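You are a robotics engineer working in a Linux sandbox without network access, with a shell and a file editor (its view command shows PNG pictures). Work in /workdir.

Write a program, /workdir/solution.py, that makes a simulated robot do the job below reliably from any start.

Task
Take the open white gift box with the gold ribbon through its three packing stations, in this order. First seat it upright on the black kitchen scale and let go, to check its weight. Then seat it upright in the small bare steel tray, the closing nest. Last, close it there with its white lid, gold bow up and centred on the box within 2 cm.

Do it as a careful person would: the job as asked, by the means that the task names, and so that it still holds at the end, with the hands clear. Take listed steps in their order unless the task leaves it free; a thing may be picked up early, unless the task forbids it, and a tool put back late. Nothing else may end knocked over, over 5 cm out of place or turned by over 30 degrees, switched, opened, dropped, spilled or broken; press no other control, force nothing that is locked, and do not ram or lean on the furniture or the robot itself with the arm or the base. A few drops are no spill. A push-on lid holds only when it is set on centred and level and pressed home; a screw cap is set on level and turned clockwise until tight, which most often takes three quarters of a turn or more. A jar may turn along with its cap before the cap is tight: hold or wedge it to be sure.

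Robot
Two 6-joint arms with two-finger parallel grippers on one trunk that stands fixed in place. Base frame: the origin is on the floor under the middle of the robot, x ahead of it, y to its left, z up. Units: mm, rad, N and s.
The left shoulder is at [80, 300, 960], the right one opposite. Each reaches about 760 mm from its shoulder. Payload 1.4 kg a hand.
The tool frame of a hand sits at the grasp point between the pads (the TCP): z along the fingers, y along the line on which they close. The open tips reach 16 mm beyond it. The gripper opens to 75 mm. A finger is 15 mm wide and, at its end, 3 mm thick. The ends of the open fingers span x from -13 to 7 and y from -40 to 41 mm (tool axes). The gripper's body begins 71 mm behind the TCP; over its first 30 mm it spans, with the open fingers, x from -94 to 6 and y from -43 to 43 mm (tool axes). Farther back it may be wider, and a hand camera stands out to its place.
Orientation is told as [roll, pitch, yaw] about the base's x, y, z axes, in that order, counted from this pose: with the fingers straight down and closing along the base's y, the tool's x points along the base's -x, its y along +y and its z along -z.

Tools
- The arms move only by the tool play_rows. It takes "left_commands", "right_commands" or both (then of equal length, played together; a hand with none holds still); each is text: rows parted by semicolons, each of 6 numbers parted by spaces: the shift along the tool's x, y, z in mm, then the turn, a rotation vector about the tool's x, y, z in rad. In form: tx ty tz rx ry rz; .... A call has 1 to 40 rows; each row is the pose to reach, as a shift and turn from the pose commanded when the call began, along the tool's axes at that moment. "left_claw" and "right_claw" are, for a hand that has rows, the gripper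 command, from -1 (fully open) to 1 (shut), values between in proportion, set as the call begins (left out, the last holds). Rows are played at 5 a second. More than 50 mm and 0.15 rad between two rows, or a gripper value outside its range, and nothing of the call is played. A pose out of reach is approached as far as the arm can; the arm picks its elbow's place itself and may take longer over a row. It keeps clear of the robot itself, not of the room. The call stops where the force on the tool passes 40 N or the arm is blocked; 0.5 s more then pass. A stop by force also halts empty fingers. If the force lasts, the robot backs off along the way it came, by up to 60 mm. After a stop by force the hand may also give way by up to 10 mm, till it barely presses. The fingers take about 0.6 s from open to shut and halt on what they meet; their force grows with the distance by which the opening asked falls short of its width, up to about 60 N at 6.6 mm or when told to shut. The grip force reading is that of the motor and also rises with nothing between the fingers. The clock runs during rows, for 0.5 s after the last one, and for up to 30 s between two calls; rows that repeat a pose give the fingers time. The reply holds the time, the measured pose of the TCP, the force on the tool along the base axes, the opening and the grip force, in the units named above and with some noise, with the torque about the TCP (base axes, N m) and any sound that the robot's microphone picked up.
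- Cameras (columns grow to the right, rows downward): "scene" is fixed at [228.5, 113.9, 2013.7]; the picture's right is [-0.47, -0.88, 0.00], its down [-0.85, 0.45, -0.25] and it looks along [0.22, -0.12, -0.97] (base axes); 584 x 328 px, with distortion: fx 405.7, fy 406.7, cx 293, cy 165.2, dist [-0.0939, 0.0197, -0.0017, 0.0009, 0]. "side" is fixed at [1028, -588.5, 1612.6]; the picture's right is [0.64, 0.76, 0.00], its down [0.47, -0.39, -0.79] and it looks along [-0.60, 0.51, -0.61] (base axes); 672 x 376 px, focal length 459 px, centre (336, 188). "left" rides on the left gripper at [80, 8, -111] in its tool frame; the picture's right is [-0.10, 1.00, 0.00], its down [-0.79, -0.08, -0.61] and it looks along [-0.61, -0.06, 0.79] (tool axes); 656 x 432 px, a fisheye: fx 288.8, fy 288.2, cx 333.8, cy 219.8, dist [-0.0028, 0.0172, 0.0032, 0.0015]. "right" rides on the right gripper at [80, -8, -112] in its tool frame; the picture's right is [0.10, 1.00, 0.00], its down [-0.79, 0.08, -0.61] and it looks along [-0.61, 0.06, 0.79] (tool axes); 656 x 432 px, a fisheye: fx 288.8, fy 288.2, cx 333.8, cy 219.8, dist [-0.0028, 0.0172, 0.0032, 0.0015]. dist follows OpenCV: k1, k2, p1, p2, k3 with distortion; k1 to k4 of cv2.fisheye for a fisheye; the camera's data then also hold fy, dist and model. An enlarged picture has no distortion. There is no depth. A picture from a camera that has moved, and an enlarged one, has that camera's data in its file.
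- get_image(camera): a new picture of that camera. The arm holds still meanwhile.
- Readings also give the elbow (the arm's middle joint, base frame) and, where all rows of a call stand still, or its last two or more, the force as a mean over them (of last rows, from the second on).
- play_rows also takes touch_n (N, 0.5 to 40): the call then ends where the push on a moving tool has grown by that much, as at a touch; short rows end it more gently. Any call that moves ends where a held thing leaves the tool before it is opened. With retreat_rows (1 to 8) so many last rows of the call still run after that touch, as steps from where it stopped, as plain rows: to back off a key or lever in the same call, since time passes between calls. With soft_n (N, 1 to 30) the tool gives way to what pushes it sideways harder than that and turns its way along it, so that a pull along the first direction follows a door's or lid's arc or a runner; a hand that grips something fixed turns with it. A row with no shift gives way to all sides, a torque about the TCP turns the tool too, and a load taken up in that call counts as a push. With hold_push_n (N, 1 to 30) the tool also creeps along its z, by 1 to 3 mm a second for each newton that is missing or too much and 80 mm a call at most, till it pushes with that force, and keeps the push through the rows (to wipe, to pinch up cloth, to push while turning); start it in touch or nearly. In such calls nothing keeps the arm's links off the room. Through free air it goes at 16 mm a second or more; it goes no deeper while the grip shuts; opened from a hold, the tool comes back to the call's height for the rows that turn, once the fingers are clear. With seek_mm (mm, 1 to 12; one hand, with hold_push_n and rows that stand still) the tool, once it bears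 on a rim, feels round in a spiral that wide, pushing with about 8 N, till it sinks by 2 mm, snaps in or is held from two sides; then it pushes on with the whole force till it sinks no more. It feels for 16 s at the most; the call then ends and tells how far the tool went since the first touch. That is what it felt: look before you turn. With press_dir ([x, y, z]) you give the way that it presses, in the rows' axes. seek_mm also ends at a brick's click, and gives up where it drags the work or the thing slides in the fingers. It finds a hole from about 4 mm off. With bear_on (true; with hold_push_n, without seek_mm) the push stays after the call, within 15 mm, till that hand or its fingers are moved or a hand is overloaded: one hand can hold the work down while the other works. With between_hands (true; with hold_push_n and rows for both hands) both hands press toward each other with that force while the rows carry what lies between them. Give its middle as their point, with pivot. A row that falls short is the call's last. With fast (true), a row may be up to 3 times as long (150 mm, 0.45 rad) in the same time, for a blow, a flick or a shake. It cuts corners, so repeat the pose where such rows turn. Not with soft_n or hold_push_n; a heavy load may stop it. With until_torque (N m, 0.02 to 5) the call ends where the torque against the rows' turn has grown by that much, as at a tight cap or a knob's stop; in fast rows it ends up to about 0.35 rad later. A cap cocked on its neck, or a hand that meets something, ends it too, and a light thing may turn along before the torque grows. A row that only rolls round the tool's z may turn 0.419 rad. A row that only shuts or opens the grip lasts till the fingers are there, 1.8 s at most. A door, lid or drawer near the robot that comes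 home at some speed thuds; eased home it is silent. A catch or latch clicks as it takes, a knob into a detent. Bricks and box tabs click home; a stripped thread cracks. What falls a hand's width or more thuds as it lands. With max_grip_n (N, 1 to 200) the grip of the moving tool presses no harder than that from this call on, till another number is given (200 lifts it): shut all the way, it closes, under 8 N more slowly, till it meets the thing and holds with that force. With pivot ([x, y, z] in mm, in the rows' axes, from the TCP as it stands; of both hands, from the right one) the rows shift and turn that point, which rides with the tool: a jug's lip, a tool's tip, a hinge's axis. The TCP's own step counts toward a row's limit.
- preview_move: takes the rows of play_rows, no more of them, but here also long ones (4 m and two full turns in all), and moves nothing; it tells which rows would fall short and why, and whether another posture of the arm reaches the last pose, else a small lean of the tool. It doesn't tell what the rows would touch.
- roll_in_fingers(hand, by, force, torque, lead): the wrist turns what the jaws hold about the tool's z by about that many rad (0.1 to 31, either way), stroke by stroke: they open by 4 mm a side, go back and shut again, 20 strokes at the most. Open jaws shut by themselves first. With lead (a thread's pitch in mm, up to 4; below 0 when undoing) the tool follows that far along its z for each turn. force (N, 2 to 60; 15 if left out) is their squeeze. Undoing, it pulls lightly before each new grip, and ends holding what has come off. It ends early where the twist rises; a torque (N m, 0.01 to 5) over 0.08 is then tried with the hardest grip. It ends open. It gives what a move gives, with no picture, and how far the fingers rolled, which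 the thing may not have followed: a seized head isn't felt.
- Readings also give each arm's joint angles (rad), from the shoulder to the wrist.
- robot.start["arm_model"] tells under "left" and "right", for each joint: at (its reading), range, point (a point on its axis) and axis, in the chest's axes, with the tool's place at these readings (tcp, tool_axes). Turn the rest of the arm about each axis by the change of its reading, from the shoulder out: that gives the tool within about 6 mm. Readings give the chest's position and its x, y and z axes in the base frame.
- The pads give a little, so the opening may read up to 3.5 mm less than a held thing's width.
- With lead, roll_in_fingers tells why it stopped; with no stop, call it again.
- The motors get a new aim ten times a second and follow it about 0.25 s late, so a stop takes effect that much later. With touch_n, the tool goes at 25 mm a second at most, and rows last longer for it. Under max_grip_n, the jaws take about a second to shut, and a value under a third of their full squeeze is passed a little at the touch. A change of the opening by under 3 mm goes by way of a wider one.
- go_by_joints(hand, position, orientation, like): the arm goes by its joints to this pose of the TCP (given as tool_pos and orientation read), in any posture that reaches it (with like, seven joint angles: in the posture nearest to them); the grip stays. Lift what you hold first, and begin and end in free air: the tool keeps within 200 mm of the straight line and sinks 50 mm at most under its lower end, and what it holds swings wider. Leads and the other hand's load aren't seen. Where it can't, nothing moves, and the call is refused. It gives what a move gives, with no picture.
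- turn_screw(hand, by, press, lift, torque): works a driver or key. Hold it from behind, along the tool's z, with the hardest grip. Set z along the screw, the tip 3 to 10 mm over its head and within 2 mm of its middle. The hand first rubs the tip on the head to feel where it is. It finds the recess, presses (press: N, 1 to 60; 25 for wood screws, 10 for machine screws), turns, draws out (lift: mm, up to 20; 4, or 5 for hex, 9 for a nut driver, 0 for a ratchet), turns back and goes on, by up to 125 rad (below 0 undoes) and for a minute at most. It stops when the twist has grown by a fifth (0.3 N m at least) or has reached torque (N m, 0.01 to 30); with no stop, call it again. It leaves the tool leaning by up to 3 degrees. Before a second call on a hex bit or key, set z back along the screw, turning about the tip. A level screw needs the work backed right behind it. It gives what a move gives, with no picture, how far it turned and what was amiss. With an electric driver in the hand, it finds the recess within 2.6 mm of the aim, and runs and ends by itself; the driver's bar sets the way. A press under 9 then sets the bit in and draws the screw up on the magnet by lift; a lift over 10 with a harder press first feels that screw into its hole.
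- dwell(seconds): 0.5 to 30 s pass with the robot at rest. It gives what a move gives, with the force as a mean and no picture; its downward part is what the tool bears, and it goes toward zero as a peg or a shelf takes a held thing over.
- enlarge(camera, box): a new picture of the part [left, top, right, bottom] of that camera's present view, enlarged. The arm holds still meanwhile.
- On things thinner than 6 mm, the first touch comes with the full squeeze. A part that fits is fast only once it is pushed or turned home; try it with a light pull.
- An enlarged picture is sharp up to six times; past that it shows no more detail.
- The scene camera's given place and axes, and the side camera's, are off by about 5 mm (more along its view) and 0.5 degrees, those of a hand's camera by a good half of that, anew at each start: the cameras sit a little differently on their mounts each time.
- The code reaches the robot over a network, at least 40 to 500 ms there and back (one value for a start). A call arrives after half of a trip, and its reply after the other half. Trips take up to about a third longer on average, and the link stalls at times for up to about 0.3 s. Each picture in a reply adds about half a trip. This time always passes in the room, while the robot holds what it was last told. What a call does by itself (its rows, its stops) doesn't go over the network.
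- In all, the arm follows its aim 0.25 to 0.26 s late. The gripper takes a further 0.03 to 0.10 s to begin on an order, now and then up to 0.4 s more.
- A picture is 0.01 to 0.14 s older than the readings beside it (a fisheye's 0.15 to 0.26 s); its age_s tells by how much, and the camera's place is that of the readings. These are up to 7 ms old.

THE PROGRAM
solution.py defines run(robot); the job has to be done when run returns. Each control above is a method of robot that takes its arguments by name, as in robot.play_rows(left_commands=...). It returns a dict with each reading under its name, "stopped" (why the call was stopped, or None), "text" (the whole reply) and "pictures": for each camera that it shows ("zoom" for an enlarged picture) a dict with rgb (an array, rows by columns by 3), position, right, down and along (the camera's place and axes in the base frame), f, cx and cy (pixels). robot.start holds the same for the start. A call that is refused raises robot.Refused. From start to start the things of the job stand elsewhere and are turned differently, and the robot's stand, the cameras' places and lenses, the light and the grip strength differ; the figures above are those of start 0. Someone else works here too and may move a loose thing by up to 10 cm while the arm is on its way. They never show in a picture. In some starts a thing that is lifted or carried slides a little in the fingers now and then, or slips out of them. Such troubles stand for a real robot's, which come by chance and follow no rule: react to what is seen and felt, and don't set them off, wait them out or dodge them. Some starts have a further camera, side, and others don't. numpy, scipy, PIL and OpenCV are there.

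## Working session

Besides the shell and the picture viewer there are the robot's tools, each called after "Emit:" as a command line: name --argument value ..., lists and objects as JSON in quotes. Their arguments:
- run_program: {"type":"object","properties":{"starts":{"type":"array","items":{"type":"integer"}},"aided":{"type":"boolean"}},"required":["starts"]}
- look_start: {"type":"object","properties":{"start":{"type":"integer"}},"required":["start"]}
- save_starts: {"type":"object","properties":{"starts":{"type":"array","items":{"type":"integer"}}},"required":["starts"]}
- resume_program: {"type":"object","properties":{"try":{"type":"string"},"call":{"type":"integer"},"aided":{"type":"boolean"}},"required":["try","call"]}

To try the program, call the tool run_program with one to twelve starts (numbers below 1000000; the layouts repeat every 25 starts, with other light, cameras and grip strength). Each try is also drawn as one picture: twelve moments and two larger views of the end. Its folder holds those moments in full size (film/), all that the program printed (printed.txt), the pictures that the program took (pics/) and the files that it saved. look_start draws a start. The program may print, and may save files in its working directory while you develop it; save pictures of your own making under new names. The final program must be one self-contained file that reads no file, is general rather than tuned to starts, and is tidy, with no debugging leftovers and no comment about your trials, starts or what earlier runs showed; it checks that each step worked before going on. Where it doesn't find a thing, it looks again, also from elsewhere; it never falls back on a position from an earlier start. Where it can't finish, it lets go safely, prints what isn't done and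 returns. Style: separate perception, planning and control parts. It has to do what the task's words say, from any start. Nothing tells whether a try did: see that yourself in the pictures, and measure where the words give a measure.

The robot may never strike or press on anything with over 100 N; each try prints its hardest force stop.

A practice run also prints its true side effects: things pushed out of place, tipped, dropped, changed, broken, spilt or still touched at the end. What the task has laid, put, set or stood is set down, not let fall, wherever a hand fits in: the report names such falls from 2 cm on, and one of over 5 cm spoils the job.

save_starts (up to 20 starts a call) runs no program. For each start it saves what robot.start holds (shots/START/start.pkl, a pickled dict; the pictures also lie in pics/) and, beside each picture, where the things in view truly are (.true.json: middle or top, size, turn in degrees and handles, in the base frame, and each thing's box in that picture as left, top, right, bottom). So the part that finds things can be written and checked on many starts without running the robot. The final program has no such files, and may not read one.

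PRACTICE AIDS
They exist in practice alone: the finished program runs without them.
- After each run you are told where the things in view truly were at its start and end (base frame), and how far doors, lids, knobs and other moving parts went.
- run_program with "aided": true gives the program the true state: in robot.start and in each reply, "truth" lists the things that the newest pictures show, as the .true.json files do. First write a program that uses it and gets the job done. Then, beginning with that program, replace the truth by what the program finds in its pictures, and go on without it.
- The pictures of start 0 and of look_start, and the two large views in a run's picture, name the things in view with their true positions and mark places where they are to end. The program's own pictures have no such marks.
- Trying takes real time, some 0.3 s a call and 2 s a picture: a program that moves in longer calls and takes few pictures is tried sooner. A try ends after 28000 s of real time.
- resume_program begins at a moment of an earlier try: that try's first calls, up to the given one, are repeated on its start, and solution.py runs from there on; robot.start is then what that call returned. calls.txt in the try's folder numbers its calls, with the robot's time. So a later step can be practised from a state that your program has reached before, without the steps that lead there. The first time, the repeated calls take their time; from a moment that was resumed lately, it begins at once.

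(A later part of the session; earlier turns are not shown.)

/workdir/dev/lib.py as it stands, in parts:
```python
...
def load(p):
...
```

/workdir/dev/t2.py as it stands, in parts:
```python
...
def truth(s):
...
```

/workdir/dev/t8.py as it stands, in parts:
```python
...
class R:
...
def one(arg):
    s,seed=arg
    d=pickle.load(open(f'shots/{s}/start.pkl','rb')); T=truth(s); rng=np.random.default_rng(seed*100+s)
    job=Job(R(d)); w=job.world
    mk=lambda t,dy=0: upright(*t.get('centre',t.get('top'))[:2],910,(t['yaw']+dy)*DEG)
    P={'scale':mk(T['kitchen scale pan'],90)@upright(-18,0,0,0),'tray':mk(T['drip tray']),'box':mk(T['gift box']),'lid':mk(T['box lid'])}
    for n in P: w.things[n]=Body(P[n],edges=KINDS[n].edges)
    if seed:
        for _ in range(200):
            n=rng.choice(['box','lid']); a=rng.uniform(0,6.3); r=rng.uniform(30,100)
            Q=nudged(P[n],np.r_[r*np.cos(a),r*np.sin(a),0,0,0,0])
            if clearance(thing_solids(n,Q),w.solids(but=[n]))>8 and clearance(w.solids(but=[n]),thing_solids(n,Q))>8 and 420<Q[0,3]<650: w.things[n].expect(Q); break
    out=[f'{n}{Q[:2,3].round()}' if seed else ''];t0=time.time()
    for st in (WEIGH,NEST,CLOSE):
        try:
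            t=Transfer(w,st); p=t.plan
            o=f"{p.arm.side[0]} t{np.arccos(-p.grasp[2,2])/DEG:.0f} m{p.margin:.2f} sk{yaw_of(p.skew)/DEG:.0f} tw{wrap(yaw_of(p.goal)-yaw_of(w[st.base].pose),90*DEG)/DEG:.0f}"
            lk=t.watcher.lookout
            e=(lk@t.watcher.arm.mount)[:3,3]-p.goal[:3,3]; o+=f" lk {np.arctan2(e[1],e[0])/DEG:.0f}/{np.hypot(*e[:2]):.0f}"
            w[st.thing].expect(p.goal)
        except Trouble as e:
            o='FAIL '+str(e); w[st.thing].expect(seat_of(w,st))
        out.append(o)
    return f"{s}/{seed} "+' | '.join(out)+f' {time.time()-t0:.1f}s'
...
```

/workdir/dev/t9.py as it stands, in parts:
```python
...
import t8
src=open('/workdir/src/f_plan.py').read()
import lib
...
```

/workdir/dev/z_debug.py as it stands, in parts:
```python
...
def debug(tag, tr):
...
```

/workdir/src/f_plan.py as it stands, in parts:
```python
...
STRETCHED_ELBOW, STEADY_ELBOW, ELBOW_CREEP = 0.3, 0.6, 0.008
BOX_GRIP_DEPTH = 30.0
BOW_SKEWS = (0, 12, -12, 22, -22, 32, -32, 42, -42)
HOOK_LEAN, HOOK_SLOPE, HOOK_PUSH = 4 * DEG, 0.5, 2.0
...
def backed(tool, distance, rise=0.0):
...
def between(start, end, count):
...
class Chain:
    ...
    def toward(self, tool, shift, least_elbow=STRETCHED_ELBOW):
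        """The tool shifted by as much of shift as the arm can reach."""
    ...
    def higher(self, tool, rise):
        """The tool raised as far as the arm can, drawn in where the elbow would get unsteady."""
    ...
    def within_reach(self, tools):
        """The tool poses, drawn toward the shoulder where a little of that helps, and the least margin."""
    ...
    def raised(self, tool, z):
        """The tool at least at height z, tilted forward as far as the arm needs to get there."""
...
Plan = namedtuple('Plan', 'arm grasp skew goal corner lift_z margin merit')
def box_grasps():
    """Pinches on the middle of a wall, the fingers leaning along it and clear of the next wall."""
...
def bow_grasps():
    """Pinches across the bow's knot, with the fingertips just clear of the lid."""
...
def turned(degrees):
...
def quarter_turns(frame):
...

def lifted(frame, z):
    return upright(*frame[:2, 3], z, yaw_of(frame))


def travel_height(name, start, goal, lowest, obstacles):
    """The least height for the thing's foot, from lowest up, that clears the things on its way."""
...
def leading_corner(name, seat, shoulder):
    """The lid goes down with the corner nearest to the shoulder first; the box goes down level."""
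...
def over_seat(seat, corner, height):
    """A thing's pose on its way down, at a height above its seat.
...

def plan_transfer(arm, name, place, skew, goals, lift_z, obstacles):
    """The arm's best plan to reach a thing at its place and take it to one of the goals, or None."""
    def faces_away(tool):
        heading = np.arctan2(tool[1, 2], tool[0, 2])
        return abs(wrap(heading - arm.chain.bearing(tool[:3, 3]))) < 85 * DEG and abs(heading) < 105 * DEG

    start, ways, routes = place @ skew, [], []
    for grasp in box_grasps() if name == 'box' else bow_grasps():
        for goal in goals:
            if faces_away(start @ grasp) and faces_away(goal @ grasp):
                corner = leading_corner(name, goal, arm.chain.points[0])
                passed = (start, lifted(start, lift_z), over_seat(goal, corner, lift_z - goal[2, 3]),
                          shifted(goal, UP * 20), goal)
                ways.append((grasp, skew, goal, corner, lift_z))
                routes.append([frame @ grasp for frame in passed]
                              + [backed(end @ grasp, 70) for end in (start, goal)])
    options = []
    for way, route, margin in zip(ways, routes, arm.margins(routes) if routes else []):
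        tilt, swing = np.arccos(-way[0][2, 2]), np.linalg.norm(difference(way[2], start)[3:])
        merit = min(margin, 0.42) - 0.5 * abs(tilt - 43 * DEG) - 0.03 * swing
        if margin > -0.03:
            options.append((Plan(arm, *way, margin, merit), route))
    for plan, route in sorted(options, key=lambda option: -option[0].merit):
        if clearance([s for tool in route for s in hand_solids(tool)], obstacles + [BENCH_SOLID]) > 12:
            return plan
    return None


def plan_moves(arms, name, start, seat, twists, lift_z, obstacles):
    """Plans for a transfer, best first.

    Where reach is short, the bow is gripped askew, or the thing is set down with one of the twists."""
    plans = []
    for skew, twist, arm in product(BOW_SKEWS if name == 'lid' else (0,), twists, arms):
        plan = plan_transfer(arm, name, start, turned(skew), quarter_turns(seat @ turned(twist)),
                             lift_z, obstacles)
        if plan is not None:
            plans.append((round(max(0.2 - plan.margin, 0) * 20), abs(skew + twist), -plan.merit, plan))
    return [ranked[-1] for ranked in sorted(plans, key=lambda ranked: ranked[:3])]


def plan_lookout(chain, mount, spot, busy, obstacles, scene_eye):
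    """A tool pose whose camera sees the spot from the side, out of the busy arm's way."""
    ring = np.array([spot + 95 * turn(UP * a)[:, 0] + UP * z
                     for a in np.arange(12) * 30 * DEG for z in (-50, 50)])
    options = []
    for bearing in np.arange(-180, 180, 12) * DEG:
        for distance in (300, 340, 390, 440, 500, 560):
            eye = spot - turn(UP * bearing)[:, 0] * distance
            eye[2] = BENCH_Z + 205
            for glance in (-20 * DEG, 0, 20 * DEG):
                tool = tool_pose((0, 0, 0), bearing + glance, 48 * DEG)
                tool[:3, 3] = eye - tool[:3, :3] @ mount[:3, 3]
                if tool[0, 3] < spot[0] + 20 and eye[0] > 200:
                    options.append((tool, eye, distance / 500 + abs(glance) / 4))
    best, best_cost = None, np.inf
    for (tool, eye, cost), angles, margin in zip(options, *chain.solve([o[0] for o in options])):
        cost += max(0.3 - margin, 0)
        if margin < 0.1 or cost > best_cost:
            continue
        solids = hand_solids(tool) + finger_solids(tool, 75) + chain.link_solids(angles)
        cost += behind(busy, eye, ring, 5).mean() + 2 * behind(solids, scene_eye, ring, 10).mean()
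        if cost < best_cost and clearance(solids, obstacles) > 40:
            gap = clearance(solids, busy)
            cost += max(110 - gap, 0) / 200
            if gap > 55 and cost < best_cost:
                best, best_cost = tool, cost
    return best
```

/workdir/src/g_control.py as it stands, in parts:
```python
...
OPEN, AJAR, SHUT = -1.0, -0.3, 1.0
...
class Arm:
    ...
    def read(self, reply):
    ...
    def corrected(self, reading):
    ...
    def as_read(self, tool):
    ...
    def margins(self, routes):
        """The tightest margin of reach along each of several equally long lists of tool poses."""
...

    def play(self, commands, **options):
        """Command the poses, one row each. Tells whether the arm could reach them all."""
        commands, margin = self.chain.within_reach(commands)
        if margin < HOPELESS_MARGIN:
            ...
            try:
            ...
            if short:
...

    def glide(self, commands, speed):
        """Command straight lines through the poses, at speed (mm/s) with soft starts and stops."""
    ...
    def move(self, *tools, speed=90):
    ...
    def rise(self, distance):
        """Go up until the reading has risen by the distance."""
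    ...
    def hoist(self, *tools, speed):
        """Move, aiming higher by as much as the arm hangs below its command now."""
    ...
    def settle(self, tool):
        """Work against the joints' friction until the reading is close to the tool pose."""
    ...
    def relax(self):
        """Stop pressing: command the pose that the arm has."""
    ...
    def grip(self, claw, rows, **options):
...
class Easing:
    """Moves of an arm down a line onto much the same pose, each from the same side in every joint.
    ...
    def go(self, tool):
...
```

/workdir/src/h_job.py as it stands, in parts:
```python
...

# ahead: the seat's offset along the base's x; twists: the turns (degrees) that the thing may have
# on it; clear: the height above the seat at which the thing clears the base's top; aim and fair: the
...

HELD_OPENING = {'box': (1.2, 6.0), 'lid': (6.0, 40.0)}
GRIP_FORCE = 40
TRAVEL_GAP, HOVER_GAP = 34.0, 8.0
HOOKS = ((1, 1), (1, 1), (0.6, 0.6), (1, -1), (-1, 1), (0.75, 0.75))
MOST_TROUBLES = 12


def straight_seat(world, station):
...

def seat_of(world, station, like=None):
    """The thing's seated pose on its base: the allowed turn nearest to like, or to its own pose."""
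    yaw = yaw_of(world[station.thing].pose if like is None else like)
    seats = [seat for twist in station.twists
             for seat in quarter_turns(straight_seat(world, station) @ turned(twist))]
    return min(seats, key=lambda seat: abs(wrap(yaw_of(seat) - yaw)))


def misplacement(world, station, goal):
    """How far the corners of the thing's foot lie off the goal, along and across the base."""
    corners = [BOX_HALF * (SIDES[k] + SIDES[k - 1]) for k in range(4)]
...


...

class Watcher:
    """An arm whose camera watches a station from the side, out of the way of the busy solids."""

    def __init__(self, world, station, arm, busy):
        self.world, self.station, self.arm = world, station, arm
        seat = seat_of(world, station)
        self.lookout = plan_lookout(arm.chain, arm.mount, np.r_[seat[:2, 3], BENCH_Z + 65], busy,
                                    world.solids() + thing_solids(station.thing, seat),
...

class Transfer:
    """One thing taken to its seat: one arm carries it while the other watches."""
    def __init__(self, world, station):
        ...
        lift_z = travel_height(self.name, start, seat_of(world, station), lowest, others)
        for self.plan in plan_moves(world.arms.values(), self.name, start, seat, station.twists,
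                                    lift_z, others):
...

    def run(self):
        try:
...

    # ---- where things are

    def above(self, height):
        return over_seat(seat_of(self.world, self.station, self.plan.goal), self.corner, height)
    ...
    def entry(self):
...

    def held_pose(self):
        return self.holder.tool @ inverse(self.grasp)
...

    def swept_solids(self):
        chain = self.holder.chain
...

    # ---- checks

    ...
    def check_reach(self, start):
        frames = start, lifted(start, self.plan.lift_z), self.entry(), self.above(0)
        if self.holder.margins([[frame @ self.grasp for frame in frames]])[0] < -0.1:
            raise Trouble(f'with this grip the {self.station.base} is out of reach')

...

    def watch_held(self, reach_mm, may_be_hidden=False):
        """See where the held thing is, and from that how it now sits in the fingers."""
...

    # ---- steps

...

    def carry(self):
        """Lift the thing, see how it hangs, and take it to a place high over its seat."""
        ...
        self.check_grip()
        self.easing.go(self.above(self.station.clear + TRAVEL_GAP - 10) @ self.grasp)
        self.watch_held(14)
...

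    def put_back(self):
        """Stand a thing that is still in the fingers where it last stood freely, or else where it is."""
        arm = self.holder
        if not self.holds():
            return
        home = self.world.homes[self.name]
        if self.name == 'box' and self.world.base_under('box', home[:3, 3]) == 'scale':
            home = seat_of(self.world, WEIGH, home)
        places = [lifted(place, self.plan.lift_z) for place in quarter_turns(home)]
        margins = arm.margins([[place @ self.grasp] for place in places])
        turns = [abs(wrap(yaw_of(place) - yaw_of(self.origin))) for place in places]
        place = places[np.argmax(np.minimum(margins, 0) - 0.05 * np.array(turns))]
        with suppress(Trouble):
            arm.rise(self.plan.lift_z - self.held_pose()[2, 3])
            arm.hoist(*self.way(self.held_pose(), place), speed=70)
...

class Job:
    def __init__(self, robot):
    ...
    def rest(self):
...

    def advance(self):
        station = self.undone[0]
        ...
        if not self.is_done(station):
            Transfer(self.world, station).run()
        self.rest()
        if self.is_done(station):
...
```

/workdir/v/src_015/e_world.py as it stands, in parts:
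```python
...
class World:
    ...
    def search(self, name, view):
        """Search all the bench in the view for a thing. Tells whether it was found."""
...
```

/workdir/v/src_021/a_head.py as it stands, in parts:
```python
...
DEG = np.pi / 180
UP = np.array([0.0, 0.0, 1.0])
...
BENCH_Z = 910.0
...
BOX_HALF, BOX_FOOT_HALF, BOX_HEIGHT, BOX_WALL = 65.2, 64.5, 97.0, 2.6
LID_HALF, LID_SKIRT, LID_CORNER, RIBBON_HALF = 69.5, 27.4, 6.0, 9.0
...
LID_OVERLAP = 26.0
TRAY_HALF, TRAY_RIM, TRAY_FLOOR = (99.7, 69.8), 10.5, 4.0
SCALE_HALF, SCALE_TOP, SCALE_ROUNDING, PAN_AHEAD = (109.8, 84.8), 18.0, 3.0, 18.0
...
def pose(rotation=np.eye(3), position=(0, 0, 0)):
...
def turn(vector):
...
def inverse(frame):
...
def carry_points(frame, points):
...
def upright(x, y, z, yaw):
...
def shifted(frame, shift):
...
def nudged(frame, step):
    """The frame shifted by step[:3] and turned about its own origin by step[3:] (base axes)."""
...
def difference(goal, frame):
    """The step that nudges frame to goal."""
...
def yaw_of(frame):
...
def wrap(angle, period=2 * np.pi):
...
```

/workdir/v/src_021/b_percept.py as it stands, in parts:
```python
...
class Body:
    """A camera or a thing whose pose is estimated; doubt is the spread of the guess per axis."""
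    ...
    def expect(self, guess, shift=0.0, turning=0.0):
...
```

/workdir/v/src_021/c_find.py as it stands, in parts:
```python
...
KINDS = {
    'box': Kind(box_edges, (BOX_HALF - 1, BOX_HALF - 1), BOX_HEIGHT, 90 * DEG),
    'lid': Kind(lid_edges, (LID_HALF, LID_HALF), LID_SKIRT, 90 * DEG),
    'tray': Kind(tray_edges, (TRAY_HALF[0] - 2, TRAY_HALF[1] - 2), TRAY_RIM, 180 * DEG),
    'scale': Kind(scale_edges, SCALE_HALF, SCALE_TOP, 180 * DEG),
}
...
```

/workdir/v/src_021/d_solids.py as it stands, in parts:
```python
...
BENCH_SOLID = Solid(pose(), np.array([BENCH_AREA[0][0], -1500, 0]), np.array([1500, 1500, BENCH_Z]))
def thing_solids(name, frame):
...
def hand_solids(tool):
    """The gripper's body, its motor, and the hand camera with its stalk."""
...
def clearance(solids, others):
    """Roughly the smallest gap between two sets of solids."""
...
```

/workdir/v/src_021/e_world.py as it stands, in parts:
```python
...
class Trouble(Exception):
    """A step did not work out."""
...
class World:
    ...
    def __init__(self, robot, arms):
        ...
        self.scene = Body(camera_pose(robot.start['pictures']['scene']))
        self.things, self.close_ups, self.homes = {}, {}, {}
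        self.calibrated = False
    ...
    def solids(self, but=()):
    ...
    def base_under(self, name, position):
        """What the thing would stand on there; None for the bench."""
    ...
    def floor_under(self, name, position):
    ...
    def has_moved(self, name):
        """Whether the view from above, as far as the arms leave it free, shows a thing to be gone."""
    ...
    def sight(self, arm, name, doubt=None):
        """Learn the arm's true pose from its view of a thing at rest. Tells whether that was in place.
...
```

```bash
cd /workdir; cp -r src v/src_035; python3 - <<'E'
s=open('src/f_plan.py').read()
old=s[s.index("    start, ways, routes = place @ skew, [], []"):s.index("def plan_lookout(")]
new='''    start, ways, routes = place @ skew, [], []
    for grasp in box_grasps() if name == 'box' else bow_grasps():
        for goal in goals:
            if faces_away(start @ grasp) and faces_away(goal @ grasp):
                corner = leading_corner(name, goal, arm.chain.points[0])
                ways.append((grasp, skew, goal, corner, lift_z))
                routes.append(key_poses(start, goal, corner, lift_z, grasp))
    options = []
    for way, route, margin in zip(ways, routes, arm.margins(routes) if routes else []):
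        tilt, swing = np.arccos(-way[0][2, 2]), np.linalg.norm(difference(way[2], start)[3:])
        merit = min(margin, 0.42) - 0.5 * abs(tilt - 43 * DEG) - 0.03 * swing
        if margin > -0.35:
            options.append((Plan(arm, *way, margin, merit), route))
    for plan, route in sorted(options, key=lambda option: -option[0].merit):
        hand = [solid for tool in route for solid in hand_solids(tool)]
        if arm.can_carry(route, -0.03) and clearance(hand, obstacles + [BENCH_SOLID]) > 12:
            return plan
    return None


def plan_moves(arms, name, start, seat, variants, lift_z, obstacles):
    """Plans for a transfer, best first.

    Where reach is short, the bow is gripped askew, or the thing is set down in another of the variants."""
    plans = []
    for skew, variant, arm in product(BOW_SKEWS if name == 'lid' else (0,), variants, arms):
        plan = plan_transfer(arm, name, start, turned(skew), seat_poses(seat, variant), lift_z, obstacles)
        if plan is not None:
            oddness = np.abs((skew, *variant)).sum()
            plans.append((round(max(0.2 - plan.margin, 0) * 20), oddness, -plan.merit, plan))
    return [ranked[-1] for ranked in sorted(plans, key=lambda ranked: ranked[:3])]


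'''
s=s.replace(old,new)
s=s.replace('''def lifted(frame, z):''','''def seat_poses(seat, variant):
    """The poses of a square thing on a seat, in a variant: slid along it (mm) and twisted (degrees)."""
    slide, twist = variant
    return quarter_turns(seat @ upright(slide, 0, 0, twist * DEG))


def lifted(frame, z):''')
s=s.replace('''def plan_transfer(arm, name''','''def key_poses(start, goal, corner, lift_z, grasp):
    """Tool poses of a transfer: first EXACT_POSES that must be met, then those passed on the way."""
    frames = (start, goal, shifted(goal, UP * 20),
              lifted(start, lift_z), over_seat(goal, corner, lift_z - goal[2, 3]))
    return [frame @ grasp for frame in frames] + [backed(end @ grasp, 70) for end in (start, goal)]


def plan_transfer(arm, name''')
s=s.replace("BOX_GRIP_DEPTH = 30.0\n","EXACT_POSES = 3\nBOX_GRIP_DEPTH = 30.0\n")
open('src/f_plan.py','w').write(s)

s=open('src/g_control.py').read()
s=s.replace('''    def play(self, commands, **options):''','''    def can_carry(self, route, least_margin):
        """Whether the arm reaches the key poses of a transfer, those on the way if need be drawn in."""
        passing = self.chain.within_reach([self.as_read(tool) for tool in route[EXACT_POSES:]])[1]
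        return min(passing, self.margins([route[:EXACT_POSES]])[0]) > least_margin

    def steadied(self, tool):
        return self.corrected(self.chain.higher(self.as_read(tool), 0))

    def play(self, commands, **options):''')
open('src/g_control.py','w').write(s)

s=open('src/h_job.py').read()
old=s[s.index("# ahead: the seat's offset"):s.index("HELD_OPENING = ")]
new='''# ahead: the seat's offset along the base's x; variants: the slides and twists that the thing may
# have on it; clear: the height above the seat at which the thing clears the base's top; aim and fair:
# the misplacement (along and across the base) allowed before lowering and at the end.
Station = namedtuple('Station', 'thing base ahead variants clear aim fair words')
WEIGH = Station('box', 'scale', PAN_AHEAD, [(0, twist) for twist in (0, 15, -15, 30, -30)],
                0.0, (3.5, 3.0), (12, 12), 'weigh the box on the scale')
NEST = Station('box', 'tray', 0.0, [(slide, 0) for slide in (0, 7, -7, 14, -14)],
               TRAY_RIM - TRAY_FLOOR, (5.0, 1.5), (14, 3.8), 'seat the box in the tray')
CLOSE = Station('lid', 'box', 0.0, [(0, 0)],
                LID_OVERLAP + 2 * LID_HALF * HOOK_LEAN, (1.6, 1.6), (7, 7), 'close the box with its lid')

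'''
s=s.replace(old,new)
old=s[s.index("def seat_of("):s.index("def misplacement(")]
new='''def seat_of(world, station, like=None):
    """The thing's seated pose on its base: the allowed one nearest to like, or to its own pose."""
    like = world[station.thing].pose if like is None else like
    seats = [seat for variant in station.variants
             for seat in seat_poses(straight_seat(world, station), variant)]
    return min(seats, key=lambda seat: BOX_HALF * abs(wrap(yaw_of(seat) - yaw_of(like)))
               + np.linalg.norm(seat[:2, 3] - like[:2, 3]))


'''
s=s.replace(old,new)
s=s.replace("start, seat, station.twists,","start, seat, station.variants,")
old=s[s.index("        frames = start, lifted(start, self.plan.lift_z), self.entry(), self.above(0)"):s.index("            raise Trouble(f'with this grip")]
new='''        route = key_poses(start, self.above(0), self.corner, self.plan.lift_z, self.grasp)
        if not self.holder.can_carry(route, -0.1):
'''
s=s.replace(old,new)
s=s.replace("self.easing.go(self.above(self.station.clear + TRAVEL_GAP - 10) @ self.grasp)","self.easing.go(self.holder.steadied(self.above(self.station.clear + TRAVEL_GAP - 10) @ self.grasp))")
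open('src/h_job.py','w').write(s)
s=open('dev/t8.py').read()
s=s.replace("""            lk=t.watcher""","""            o+=f" sl{carry_points(inverse(straight_seat(w,st)),p.goal[:3,3])[0]:.0f}"
            lk=t.watcher""")
s=s.replace("    job=Job(R(d)); w=job.world\n","    job=Job(R(d)); w=job.world\n    if os.environ.get('ERR'):\n        for a in job.arms.values(): a.shift=np.array([-22.,-5*np.sign(a.chain.points[0,1]),19.5]); a.twist=turn(np.array([-1.6,-7.4,-4.2])*DEG)\n")
open('dev/t8.py','w').write(s)
E
grep -n "twists" src/*.py; python3 dev/t8.py 0 | cut -c1-200;  ERR=1 python3 dev/t8.py 0 | cut -c1-200
```

```text
src/h_job.py:5:# ahead: the seat's offset along the base's x; variants: the slides and twists that the thing may
0/0  | l t45 m0.49 sk0 tw0 sl0 lk -120/300 | l t60 m0.36 sk0 tw0 sl0 lk -118/292 | r t45 m0.42 sk0 tw-0 sl0 lk 108/340 1.5s
1/0  | l t45 m0.62 sk0 tw0 sl0 lk -132/340 | l t50 m0.46 sk0 tw-0 sl0 lk -146/389 | r t45 m0.38 sk0 tw-0 sl0 lk 120/390 1.5s
2/0  | l t45 m0.74 sk0 tw-0 sl0 lk -108/440 | l t45 m0.63 sk0 tw-0 sl0 lk -117/296 | r t55 m0.32 sk12 tw0 sl0 lk 96/340 2.1s
3/0  | l t45 m0.44 sk0 tw0 sl0 lk -132/340 | l t45 m0.48 sk0 tw-0 sl0 lk -118/294 | r t45 m0.39 sk0 tw0 sl-0 lk 108/340 2.0s
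4/0  | l t45 m0.83 sk0 tw0 sl0 lk -132/340 | l t50 m0.50 sk0 tw0 sl0 lk -109/288 | r t55 m0.24 sk-22 tw-0 sl0 lk 96/300 1.4s
5/0  | l t45 m0.67 sk0 tw-0 sl0 lk -108/390 | l t45 m0.74 sk0 tw-0 sl0 lk -130/332 | r t45 m0.56 sk0 tw0 sl0 lk 108/340 2.0s
6/0  | l t45 m0.45 sk0 tw0 sl0 lk -120/340 | l t60 m0.43 sk0 tw0 sl-0 lk -130/332 | r t50 m0.39 sk32 tw0 sl0 lk 108/340 1.7s
8/0  | l t50 m0.43 sk0 tw0 sl0 lk -132/340 | l t60 m0.52 sk0 tw0 sl0 lk -119/298 | r t45 m0.38 sk0 tw0 sl0 lk 108/340 1.6s
9/0  | l t60 m0.43 sk0 tw-0 sl0 lk -132/390 | l t60 m0.51 sk0 tw-0 sl0 lk -117/296 | r t55 m0.29 sk12 tw0 sl0 lk 120/390 1.6s
10/0  | l t45 m0.45 sk0 tw0 sl0 lk -120/300 | l t55 m0.45 sk0 tw0 sl0 lk -117/296 | r t55 m0.29 sk32 tw0 sl0 lk 108/340 1.6s
11/0  | l t55 m0.56 sk0 tw-0 sl0 lk -132/340 | l t60 m0.21 sk0 tw0 sl0 lk -118/333 | r t55 m0.25 sk22 tw0 sl0 lk 120/390 1.6s
12/0  | l t50 m0.39 sk0 tw-0 sl0 lk -108/440 | l t55 m0.48 sk0 tw0 sl0 lk -118/333 | r t55 m0.53 sk0 tw-0 sl0 lk 120/340 2.0s
13/0  | l t45 m0.46 sk0 tw0 sl0 lk -132/340 | l t50 m0.55 sk0 tw-0 sl0 lk -119/378 | r t50 m0.55 sk0 tw0 sl0 lk 120/340 1.5s
14/0  | r t60 m0.10 sk0 tw-15 sl0 lk 120/560 | r t60 m0.37 sk0 tw0 sl0 lk 107/553 | r t55 m0.26 sk-12 tw0 sl0 lk 120/390 1.5s
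15/0  | l t45 m0.54 sk0 tw0 sl0 lk -108/440 | l t60 m0.36 sk0 tw0 sl0 lk -121/288 | r t45 m0.45 sk32 tw-0 sl0 lk 108/340 1.7s
16/0  | l t45 m0.56 sk0 tw0 sl0 lk -132/340 | l t50 m0.48 sk0 tw-0 sl0 lk -135/304 | r t55 m0.30 sk0 tw0 sl0 lk 108/300 1.8s
17/0  | l t45 m0.45 sk0 tw-0 sl0 lk -120/300 | l t60 m0.27 sk0 tw-0 sl0 lk -118/293 | r t55 m0.38 sk-12 tw-0 sl0 lk 108/340 1.6s
18/0  | l t45 m0.88 sk0 tw0 sl0 lk -120/300 | l t45 m0.68 sk0 tw0 sl0 lk -117/296 | r t45 m0.49 sk0 tw-0 sl-0 lk 96/340 1.6s
19/0  | l t45 m0.54 sk0 tw-0 sl0 lk -108/440 | l t45 m0.40 sk0 tw0 sl0 lk -118/331 | r t50 m0.44 sk0 tw0 sl0 lk 108/300 1.6s
20/0  | l t45 m0.66 sk0 tw-0 sl0 lk -108/390 | l t45 m0.72 sk0 tw0 sl0 lk -119/378 | r t45 m0.48 sk0 tw0 sl0 lk 108/300 1.8s
21/0  | l t60 m0.49 sk0 tw0 sl0 lk -120/440 | l t60 m0.49 sk0 tw0 sl0 lk -120/300 | r t55 m0.26 sk0 tw0 sl0 lk 120/390 1.7s
22/0  | l t45 m0.45 sk0 tw-0 sl0 lk -120/340 | l t60 m0.45 sk0 tw-0 sl0 lk -118/330 | r t55 m0.30 sk0 tw0 sl0 lk 108/300 1.5s
23/0  | l t45 m0.54 sk0 tw0 sl0 lk -108/440 | l t55 m0.40 sk0 tw0 sl0 lk -109/287 | r t55 m0.49 sk0 tw0 sl0 lk 108/300 1.5s
24/0  | l t45 m0.63 sk0 tw-0 sl0 lk -132/340 | l t50 m0.46 sk0 tw-0 sl0 lk -119/379 | r t45 m0.47 sk0 tw-0 sl0 lk 108/300 1.2s
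0/0  | l t55 m0.51 sk0 tw0 sl0 lk -120/300 | l t60 m0.15 sk0 tw0 sl14 lk -115/285 | r t50 m0.44 sk0 tw-0 sl0 lk 108/340 1.8s
1/0  | l t50 m0.46 sk0 tw0 sl0 lk -132/340 | l t60 m0.48 sk0 tw-0 sl0 lk -146/389 | r t55 m0.48 sk0 tw-0 sl0 lk 120/390 1.4s
2/0  | l t45 m0.66 sk0 tw-0 sl0 lk -132/390 | l t50 m0.54 sk0 tw-0 sl0 lk -117/296 | r t55 m0.28 sk12 tw0 sl0 lk 96/340 1.5s
3/0  | l t55 m0.46 sk0 tw0 sl0 lk -120/340 | l t50 m0.40 sk0 tw-0 sl0 lk -118/334 | r t50 m0.40 sk0 tw0 sl-0 lk 108/340 1.6s
4/0  | l t45 m0.49 sk0 tw0 sl0 lk -132/340 | l t55 m0.38 sk0 tw0 sl0 lk -109/288 | r t55 m0.21 sk-22 tw-0 sl0 lk 96/300 1.5s
5/0  | l t45 m0.41 sk0 tw-0 sl0 lk -108/390 | l t45 m0.49 sk0 tw-0 sl0 lk -130/332 | r t50 m0.47 sk0 tw0 sl0 lk 108/340 1.8s
6/0  | l t55 m0.50 sk0 tw0 sl0 lk -120/340 | l t60 m0.19 sk0 tw0 sl-7 lk -116/292 | r t55 m0.30 sk32 tw0 sl0 lk 108/340 1.9s
8/0  | l t60 m0.40 sk0 tw0 sl0 lk -120/340 | l t60 m0.22 sk0 tw0 sl0 lk -119/298 | r t55 m0.47 sk0 tw0 sl0 lk 108/340 1.9s
9/0  | l t60 m0.22 sk0 tw-15 sl0 lk -132/440 | l t60 m0.18 sk0 tw0 sl0 lk -117/296 | r t55 m-0.03 sk12 tw0 sl0 lk 120/390 1.8s
10/0  | l t55 m0.50 sk0 tw0 sl0 lk -132/340 | l t60 m0.31 sk0 tw0 sl0 lk -117/296 | r t55 m0.21 sk42 tw0 sl0 lk 108/340 2.1s
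11/0  | l t60 m0.35 sk0 tw-0 sl0 lk -132/390 | l t60 m0.01 sk0 tw0 sl14 lk -116/326 | r t55 m0.07 sk42 tw0 sl0 lk 120/390 1.9s
12/0  | l t60 m0.40 sk0 tw-0 sl0 lk -108/440 | l t60 m0.34 sk0 tw0 sl0 lk -118/333 | r t55 m0.20 sk0 tw-0 sl0 lk 120/340 1.9s
13/0  | l t55 m0.48 sk0 tw0 sl0 lk -132/340 | l t55 m0.41 sk0 tw-0 sl0 lk -131/376 | r t55 m0.43 sk0 tw0 sl0 lk 120/340 1.7s
14/0  | r t60 m-0.18 sk0 tw-30 sl0 lk 120/560 | r t60 m0.06 sk0 tw-0 sl0 lk 107/553 | r t55 m0.15 sk-42 tw0 sl0 lk 120/390 1.6s
15/0  | l t45 m0.60 sk0 tw0 sl0 lk -132/340 | l t60 m0.16 sk0 tw0 sl-14 lk -120/340 | r t50 m0.34 sk32 tw0 sl0 lk 108/340 2.2s
16/0  | l t50 m0.41 sk0 tw0 sl0 lk -132/340 | l t60 m0.51 sk0 tw-0 sl0 lk -135/304 | r t55 m0.26 sk0 tw0 sl0 lk 108/300 1.4s
17/0  | l t55 m0.50 sk0 tw-0 sl0 lk -120/340 | l t60 m0.10 sk0 tw-0 sl-14 lk -115/287 | r t55 m0.36 sk-22 tw-0 sl0 lk 108/340 1.8s
18/0  | l t45 m0.60 sk0 tw0 sl0 lk -120/300 | l t45 m0.41 sk0 tw0 sl0 lk -117/296 | r t50 m0.53 sk0 tw-0 sl-0 lk 96/340 2.2s
19/0  | l t45 m0.60 sk0 tw-0 sl0 lk -120/300 | l t50 m0.43 sk0 tw0 sl0 lk -106/294 | r t55 m0.43 sk0 tw0 sl0 lk 108/300 2.0s
20/0  | l t50 m0.48 sk0 tw-0 sl0 lk -108/440 | l t45 m0.41 sk0 tw0 sl0 lk -119/378 | r t50 m0.47 sk0 tw0 sl0 lk 108/300 1.7s
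21/0  | l t60 m0.18 sk0 tw0 sl0 lk -120/440 | l t60 m0.19 sk0 tw0 sl0 lk -120/300 | r t55 m0.37 sk-12 tw0 sl0 lk 120/390 2.1s
22/0  | l t55 m0.50 sk0 tw-0 sl0 lk -120/340 | l t60 m0.19 sk0 tw-0 sl-14 lk -116/321 | r t55 m0.43 sk12 tw0 sl0 lk 108/300 1.8s
23/0  | l t45 m0.55 sk0 tw0 sl0 lk -120/340 | l t60 m0.24 sk0 tw0 sl0 lk -109/287 | r t55 m0.40 sk0 tw0 sl0 lk 108/300 1.9s
24/0  | l t50 m0.46 sk0 tw-0 sl0 lk -132/340 | l t50 m0.45 sk0 tw-0 sl0 lk -119/379 | r t50 m0.48 sk0 tw-0 sl0 lk 108/300 1.3s
```

```bash
cd /workdir; python3 - <<'E'
s=open('src/h_job.py').read()
s=s.replace("""        seat = seat_of(world, station)
        self.lookout""","""        seat = straight_seat(world, station)
        self.lookout""")
open('src/h_job.py','w').write(s)
E
cat > dev/t23.py <<'E'
import glob,re,json,numpy as np,sys
sys.path.insert(0,'dev')
from t2 import truth
for f in sorted(glob.glob('runs/*/debug.txt')):
    s=int(re.search(r'start(\d+)',f).group(1)); lay=s%25; lay=57 if lay==7 else lay
    T=truth(lay); txt=open(f).read(); out=[]
    for name,tn in (('box','gift box'),('lid','box lid')):
        m=re.search(r'at grasp '+name+r' .*?T \(\[([-\d.]+), ([-\d.]+), [-\d.]+\], ([-\d.]+)',txt)
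        if m:
            d=np.array([float(m[1]),float(m[2])])-T[tn]['centre'][:2]
            if np.hypot(*d)>8: out.append((name,d.tolist(),float(m[3])-T[tn]['yaw']))
    if out: print(f.split('/')[1],out)
E
python3 dev/t23.py; python3 dev/t8.py 1 2 3 4 | grep -c FAIL;  python3 dev/t8.py 1 2 3 4 | grep FAIL | cut -c1-200
```

```text
011_start15 [('box', [50.0, -86.0], 0.0)]
012_start17 [('box', [90.0, 30.0], 0.0)]
012_start4 [('box', [47.0, 23.0], -1.0)]
012_start8 [('box', [68.0, 1.0], -1.0)]
014_start12 [('box', [-68.0, 26.0], -3.0)]
014_start19 [('box', [23.0, -93.0], 0.0)]
015_start0 [('box', [-20.0, 59.0], -1.0)]
015_start22 [('box', [14.0, 83.0], 0.0)]
017_start22 [('box', [88.0, -15.0], -1.0)]
017_start28 [('box', [72.0, 61.0], -1.0)]
017_start29 [('box', [3.0, 66.0], 0.0)]
017_start31 [('box', [70.0, -22.0], 4.0)]
1
15/2 lid[ 605. -337.] | l t45 m0.54 sk0 tw0 sl0 lk -108/440 | l t60 m0.36 sk0 tw0 sl0 lk -120/300 | FAIL the arms cannot take the lid to the box 1.7s
```

```bash
cd /workdir; cat > dev/t24.py <<'E'
"""planning of the weighing with the box displaced all round"""
from lib import *
from t2 import truth
from multiprocessing import Pool
class R:
    def __init__(s,d): s.start=d
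def one(s):
    d=pickle.load(open(f'shots/{s}/start.pkl','rb')); T=truth(s)
    job=Job(R(d)); w=job.world; e=float(os.environ.get('ERR',0))
    for a in job.arms.values(): a.shift=e*np.array([-22.,-5*np.sign(a.chain.points[0,1]),19.5]); a.twist=turn(e*np.array([-1.6,-7.4,-4.2])*DEG)
    mk=lambda t,dy=0: upright(*t.get('centre',t.get('top'))[:2],910,(t['yaw']+dy)*DEG)
    P={'scale':mk(T['kitchen scale pan'],90)@upright(-18,0,0,0),'tray':mk(T['drip tray']),'box':mk(T['gift box']),'lid':mk(T['box lid'])}
    for n in P: w.things[n]=Body(P[n],edges=KINDS[n].edges)
    out=[];tot=0;n='box'
    for r in (60,100):
      for a in np.arange(12)*30:
        Q=nudged(P[n],np.r_[r*np.cos(a*DEG),r*np.sin(a*DEG),0,0,0,0])
        if not(clearance(thing_solids(n,Q),w.solids(but=[n]))>3 and clearance(w.solids(but=[n]),thing_solids(n,Q))>3 and Q[0,3]>440): continue
        w.things[n].expect(Q); tot+=1
        try:
            p=Transfer(w,WEIGH).plan
            if p.margin<0.1: out.append(f'{r}/{a}:{p.arm.side[0]}{p.margin:.2f}')
        except Trouble as e: out.append(f'{r}/{a}:FAIL')
    return f"{s} box{P[n][:2,3]} scale{P['scale'][:2,3]} of {tot}: "+' '.join(out)
if __name__=='__main__':
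    with Pool(os.cpu_count()) as p:
        for r in p.imap(one,[s if s!=7 else 57 for s in range(25)]): print(r)
E
time ERR=0.5 python3 dev/t24.py
```

```text
0 box[603. 342.] scale[510. 150.] of 16: 100/0:l-0.03 100/30:l0.09 100/330:l0.05
1 box[502. 472.] scale[560. 200.] of 20: 
2 box[484. 426.] scale[510. 200.] of 13: 
3 box[591. 359.] scale[560. 150.] of 16: 100/0:l0.08 100/30:l0.08
4 box[559. 289.] scale[510. 100.] of 14: 
5 box[484. 390.] scale[510. 200.] of 9: 
6 box[536. 299.] scale[560. 100.] of 15: 
57 box[494. 390.] scale[560. 200.] of 11: 
8 box[642. 316.] scale[560. 100.] of 17: 60/0:l0.07 100/0:FAIL 100/30:l-0.16 100/330:l-0.18
9 box[649. 352.] scale[610. 150.] of 14: 60/0:l-0.18 60/30:l-0.14 60/60:l0.04 100/0:FAIL 100/30:FAIL 100/60:l-0.13
10 box[550. 389.] scale[560. 100.] of 24: 
11 box[565. 399.] scale[610. 150.] of 21: 
12 box[617. 340.] scale[560. 150.] of 14: 100/0:l-0.16 100/30:l-0.19
13 box[606. 390.] scale[560. 200.] of 14: 100/0:l-0.06 100/30:l0.02
14 box[524. 152.] scale[610. -50.] of 13: 60/0:FAIL 60/30:FAIL 60/60:FAIL 60/90:FAIL 60/120:r-0.17 60/150:r0.08 100/0:FAIL 100/30:FAIL 100/60:FAIL 100/90:FAIL 100/120:FAIL
15 box[444. 455.] scale[510. 150.] of 14: 
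16 box[504. 351.] scale[560. 150.] of 14: 
17 box[520. 321.] scale[560. 100.] of 14: 
18 box[522. 457.] scale[510. 150.] of 21: 
19 box[475. 431.] scale[510. 150.] of 16: 
20 box[580. 375.] scale[510. 200.] of 14: 
21 box[642. 352.] scale[560. 100.] of 22: 60/0:l0.06 100/0:FAIL 100/30:l-0.20 100/60:l0.02 100/330:l-0.15
22 box[534. 337.] scale[560. 100.] of 20: 
23 box[539. 370.] scale[510. 150.] of 19: 
24 box[492. 475.] scale[560. 200.] of 20: 
real	1m54.959s
user	3m43.380s
sys	0m0.118s
```

```bash
cd /workdir; python3 - <<'E'
s=open('src/h_job.py').read()
a=s.index("class Transfer:"); b=s.index("class Job:")
new='''class Handling:
    """One arm picks a thing up, by a plan, and stands it down again."""

    def __init__(self, world, name, plan):
        self.world, self.name, self.plan = world, name, plan
        self.holder, self.grasp = plan.arm, plan.grasp
        self.origin = world[name].pose @ plan.skew
        self.reaching = False

    def run(self):
        try:
            self.pick()
            self.stand(self.plan.goal)
        finally:
            self.let_go()

    def held_pose(self):
        return self.holder.tool @ inverse(self.grasp)

    def way(self, start, end):
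        """Tool poses that carry the thing at its travel height from over start to end."""
        start = lifted(start, self.plan.lift_z)
        return [frame @ self.grasp for frame in (start, *between(start, end, 3))]

    def holds(self):
        low, high = HELD_OPENING[self.name]
        return self.holder.claw == SHUT and low < self.holder.opening < high

    def check_grip(self):
        if not self.holds():
            raise Trouble(f'the {self.name} is not in the fingers')

    def check_sight(self, doubt=None):
        if not self.world.sight(self.holder, self.name, doubt):
            raise Trouble(f'the {self.holder.side} hand does not see the {self.name} where it was')
        if doubt and self.world.has_moved(self.name):
            raise Trouble(f'the {self.name} has been moved')

    def check_reach(self, start):
        route = key_poses(start, self.plan.goal, self.plan.corner, self.plan.lift_z, self.grasp)
        if not self.holder.can_carry(route, -0.1):
            raise Trouble(f'with this grip the goal of the {self.name} is out of reach')

    def pick(self):
        """Close in on the thing in three stages, looking after each, and grip it."""
        world, arm = self.world, self.holder
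        far = backed(self.origin @ self.grasp, 110, 25)
        arm.move(arm.chain.raised(far, BENCH_Z + 190), far, speed=130)
        self.check_sight()
        self.origin = world[self.name].pose @ self.plan.skew
        self.check_reach(self.origin)
        goal = self.origin @ self.grasp
        self.reaching = True
        arm.hoist(backed(goal, 55, 10), speed=80)
        self.check_sight((5, 1.5 * DEG))
        arm.hoist(shifted(goal, UP * 2), speed=50)
        self.check_sight((3, 1 * DEG))
        arm.settle(goal)
        debug('at grasp', self)
        self.grasp = inverse(self.origin) @ arm.tool
        arm.grip(SHUT, 7, max_grip_n=GRIP_FORCE)
        debug('gripped', self)
        self.check_grip()

    def stand(self, place):
        """Stand the held thing at a free place, or else as far as it got."""
        arm = self.holder
        with suppress(Trouble):
            arm.rise(self.plan.lift_z - self.held_pose()[2, 3])
            arm.hoist(*self.way(self.held_pose(), lifted(place, self.plan.lift_z)), speed=70)
        if self.holds():
            foot = self.held_pose()[:3, 3]
            down = shifted(arm.tool, UP * (self.world.floor_under(self.name, foot) - 3 - foot[2]))
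            arm.move(down, speed=40)
            arm.settle(down)
            self.world[self.name].expect(self.held_pose())

    def let_go(self):
        arm = self.holder
        if arm.claw == SHUT:
            with suppress(Trouble):
                arm.relax()
            arm.grip(AJAR, 5)
            arm.claw = OPEN
        if self.reaching:
            away = difference(backed(arm.tool, 50, 30), arm.tool)[:3]
            arm.glide([arm.chain.toward(arm.reading, away)], 60)
        arm.rest()


class Transfer(Handling):
    """One thing taken to its seat: one arm carries it while the other watches."""

    def __init__(self, world, station, plan):
        super().__init__(world, station.thing, plan)
        self.station, self.corner = station, plan.corner
        other_arm = next(arm for arm in world.arms.values() if arm is not self.holder)
        self.watcher = Watcher(world, station, other_arm, self.swept_solids())
        self.easing = Easing(self.holder, difference(self.above(station.clear + 1),
                                                     self.above(station.clear))[:3])

'''
old=s[a:b]
def part(start,end): return old[old.index(start):old.index(end)]
new+=part("    def run(self):","    def held_pose(self):").replace("    # ---- where things are\n\n","")
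new+=part("    def swept_solids(self):","    # ---- checks")
new+=part("    def watch_held(self","    # ---- steps")
new+=part("    def carry(self):","    def put_back(self):")
new+='''    def put_back(self):
        """Stand a thing that is still in the fingers where it last stood freely."""
        if not self.holds():
            return
        home = self.world.homes[self.name]
        if self.name == 'box' and self.world.base_under('box', home[:3, 3]) == 'scale':
            home = seat_of(self.world, WEIGH, home)
        places = quarter_turns(home)
        margins = self.holder.margins([[lifted(place, self.plan.lift_z) @ self.grasp] for place in places])
        turns = [abs(wrap(yaw_of(place) - yaw_of(self.origin))) for place in places]
        self.stand(places[np.argmax(np.minimum(margins, 0) - 0.05 * np.array(turns))])


'''
s=s[:a]+new+s[b:]
s=s.replace('''class Watcher:''','''def plans_between(world, name, start, goal, variants, clear=0.0):
    """Plans to move a thing to a goal, passing over the scale and at least clear above the goal."""
    others = world.solids(but=[name])
    lowest = max(start[2, 3], goal[2, 3] + clear, BENCH_Z + SCALE_TOP) + TRAVEL_GAP
    lift_z = travel_height(name, start, goal, lowest, others)
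    return plan_moves(world.arms.values(), name, start, goal, variants, lift_z, others)


def plans_to_seat(world, station, start):
    return plans_between(world, station.thing, start, straight_seat(world, station),
                         station.variants, station.clear)


def plan_relay(world, station):
    """A plan to stand a thing where it first stood, turned so that it can go on to its seat, or None."""
    name, best, best_margin = station.thing, None, -np.inf
    for twist in RELAY_TWISTS:
        place = world.first_homes[name] @ turned(twist)
        if clearance(world.solids(but=[name]), thing_solids(name, place)) > 15:
            for there, onward in zip(plans_between(world, name, world[name].pose, place, [(0, 0)]),
                                     plans_to_seat(world, station, place)):
                margin = min(there.margin, onward.margin, 0.25)
                if margin > best_margin:
                    best, best_margin = there, margin
                break
    return best


class Watcher:''')
s=s.replace("MOST_TROUBLES = 12\n","RELAY_TWISTS = (0, 15, -15, 30, -30, 45)\nMOST_TROUBLES = 12\n")
s=s.replace("""            Transfer(self.world, station).run()
""","""            self.bring(station)
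""")
s=s.replace('''    def advance(self):''','''    def bring(self, station):
        """Take the thing to its seat; if no arm can, to a place from where one can."""
        world, name = self.world, station.thing
        for plan in plans_to_seat(world, station, world[name].pose):
            transfer = Transfer(world, station, plan)
            if transfer.watcher.lookout is not None:
                transfer.run()
                return
        relay = plan_relay(world, station)
        if relay is not None:
            Handling(world, name, relay).run()
        raise Trouble(f'neither arm can take the {name} straight to the {station.base}')

    def advance(self):''')
open('src/h_job.py','w').write(s)

s=open('src/e_world.py').read()
s=s.replace("self.things, self.close_ups, self.homes = {}, {}, {}","self.things, self.close_ups, self.homes, self.first_homes = {}, {}, {}, {}")
open('src/e_world.py','w').write(s)
E
grep -n "homes" src/*.py; grep -n "def travel_height" -A8 src/f_plan.py
```

```text
src/e_world.py:42:        self.things, self.close_ups, self.homes, self.first_homes = {}, {}, {}, {}
src/e_world.py:165:            self.homes[name] = self.stood(name, best.frame)
src/h_job.py:67:        place = world.first_homes[name] @ turned(twist)
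src/h_job.py:314:        home = self.world.homes[self.name]
181:def travel_height(name, start, goal, lowest, obstacles):
182-    """The least height for the thing's foot, from lowest up, that clears the things on its way."""
183-    for z in lowest + np.arange(0, 150, 15):
184-        way = between(lifted(start, z), lifted(goal, z), 6)
185-        if clearance([s for frame in way for s in thing_solids(name, frame)], obstacles) > 20:
186-            break
187-    return z
188-
189-
```

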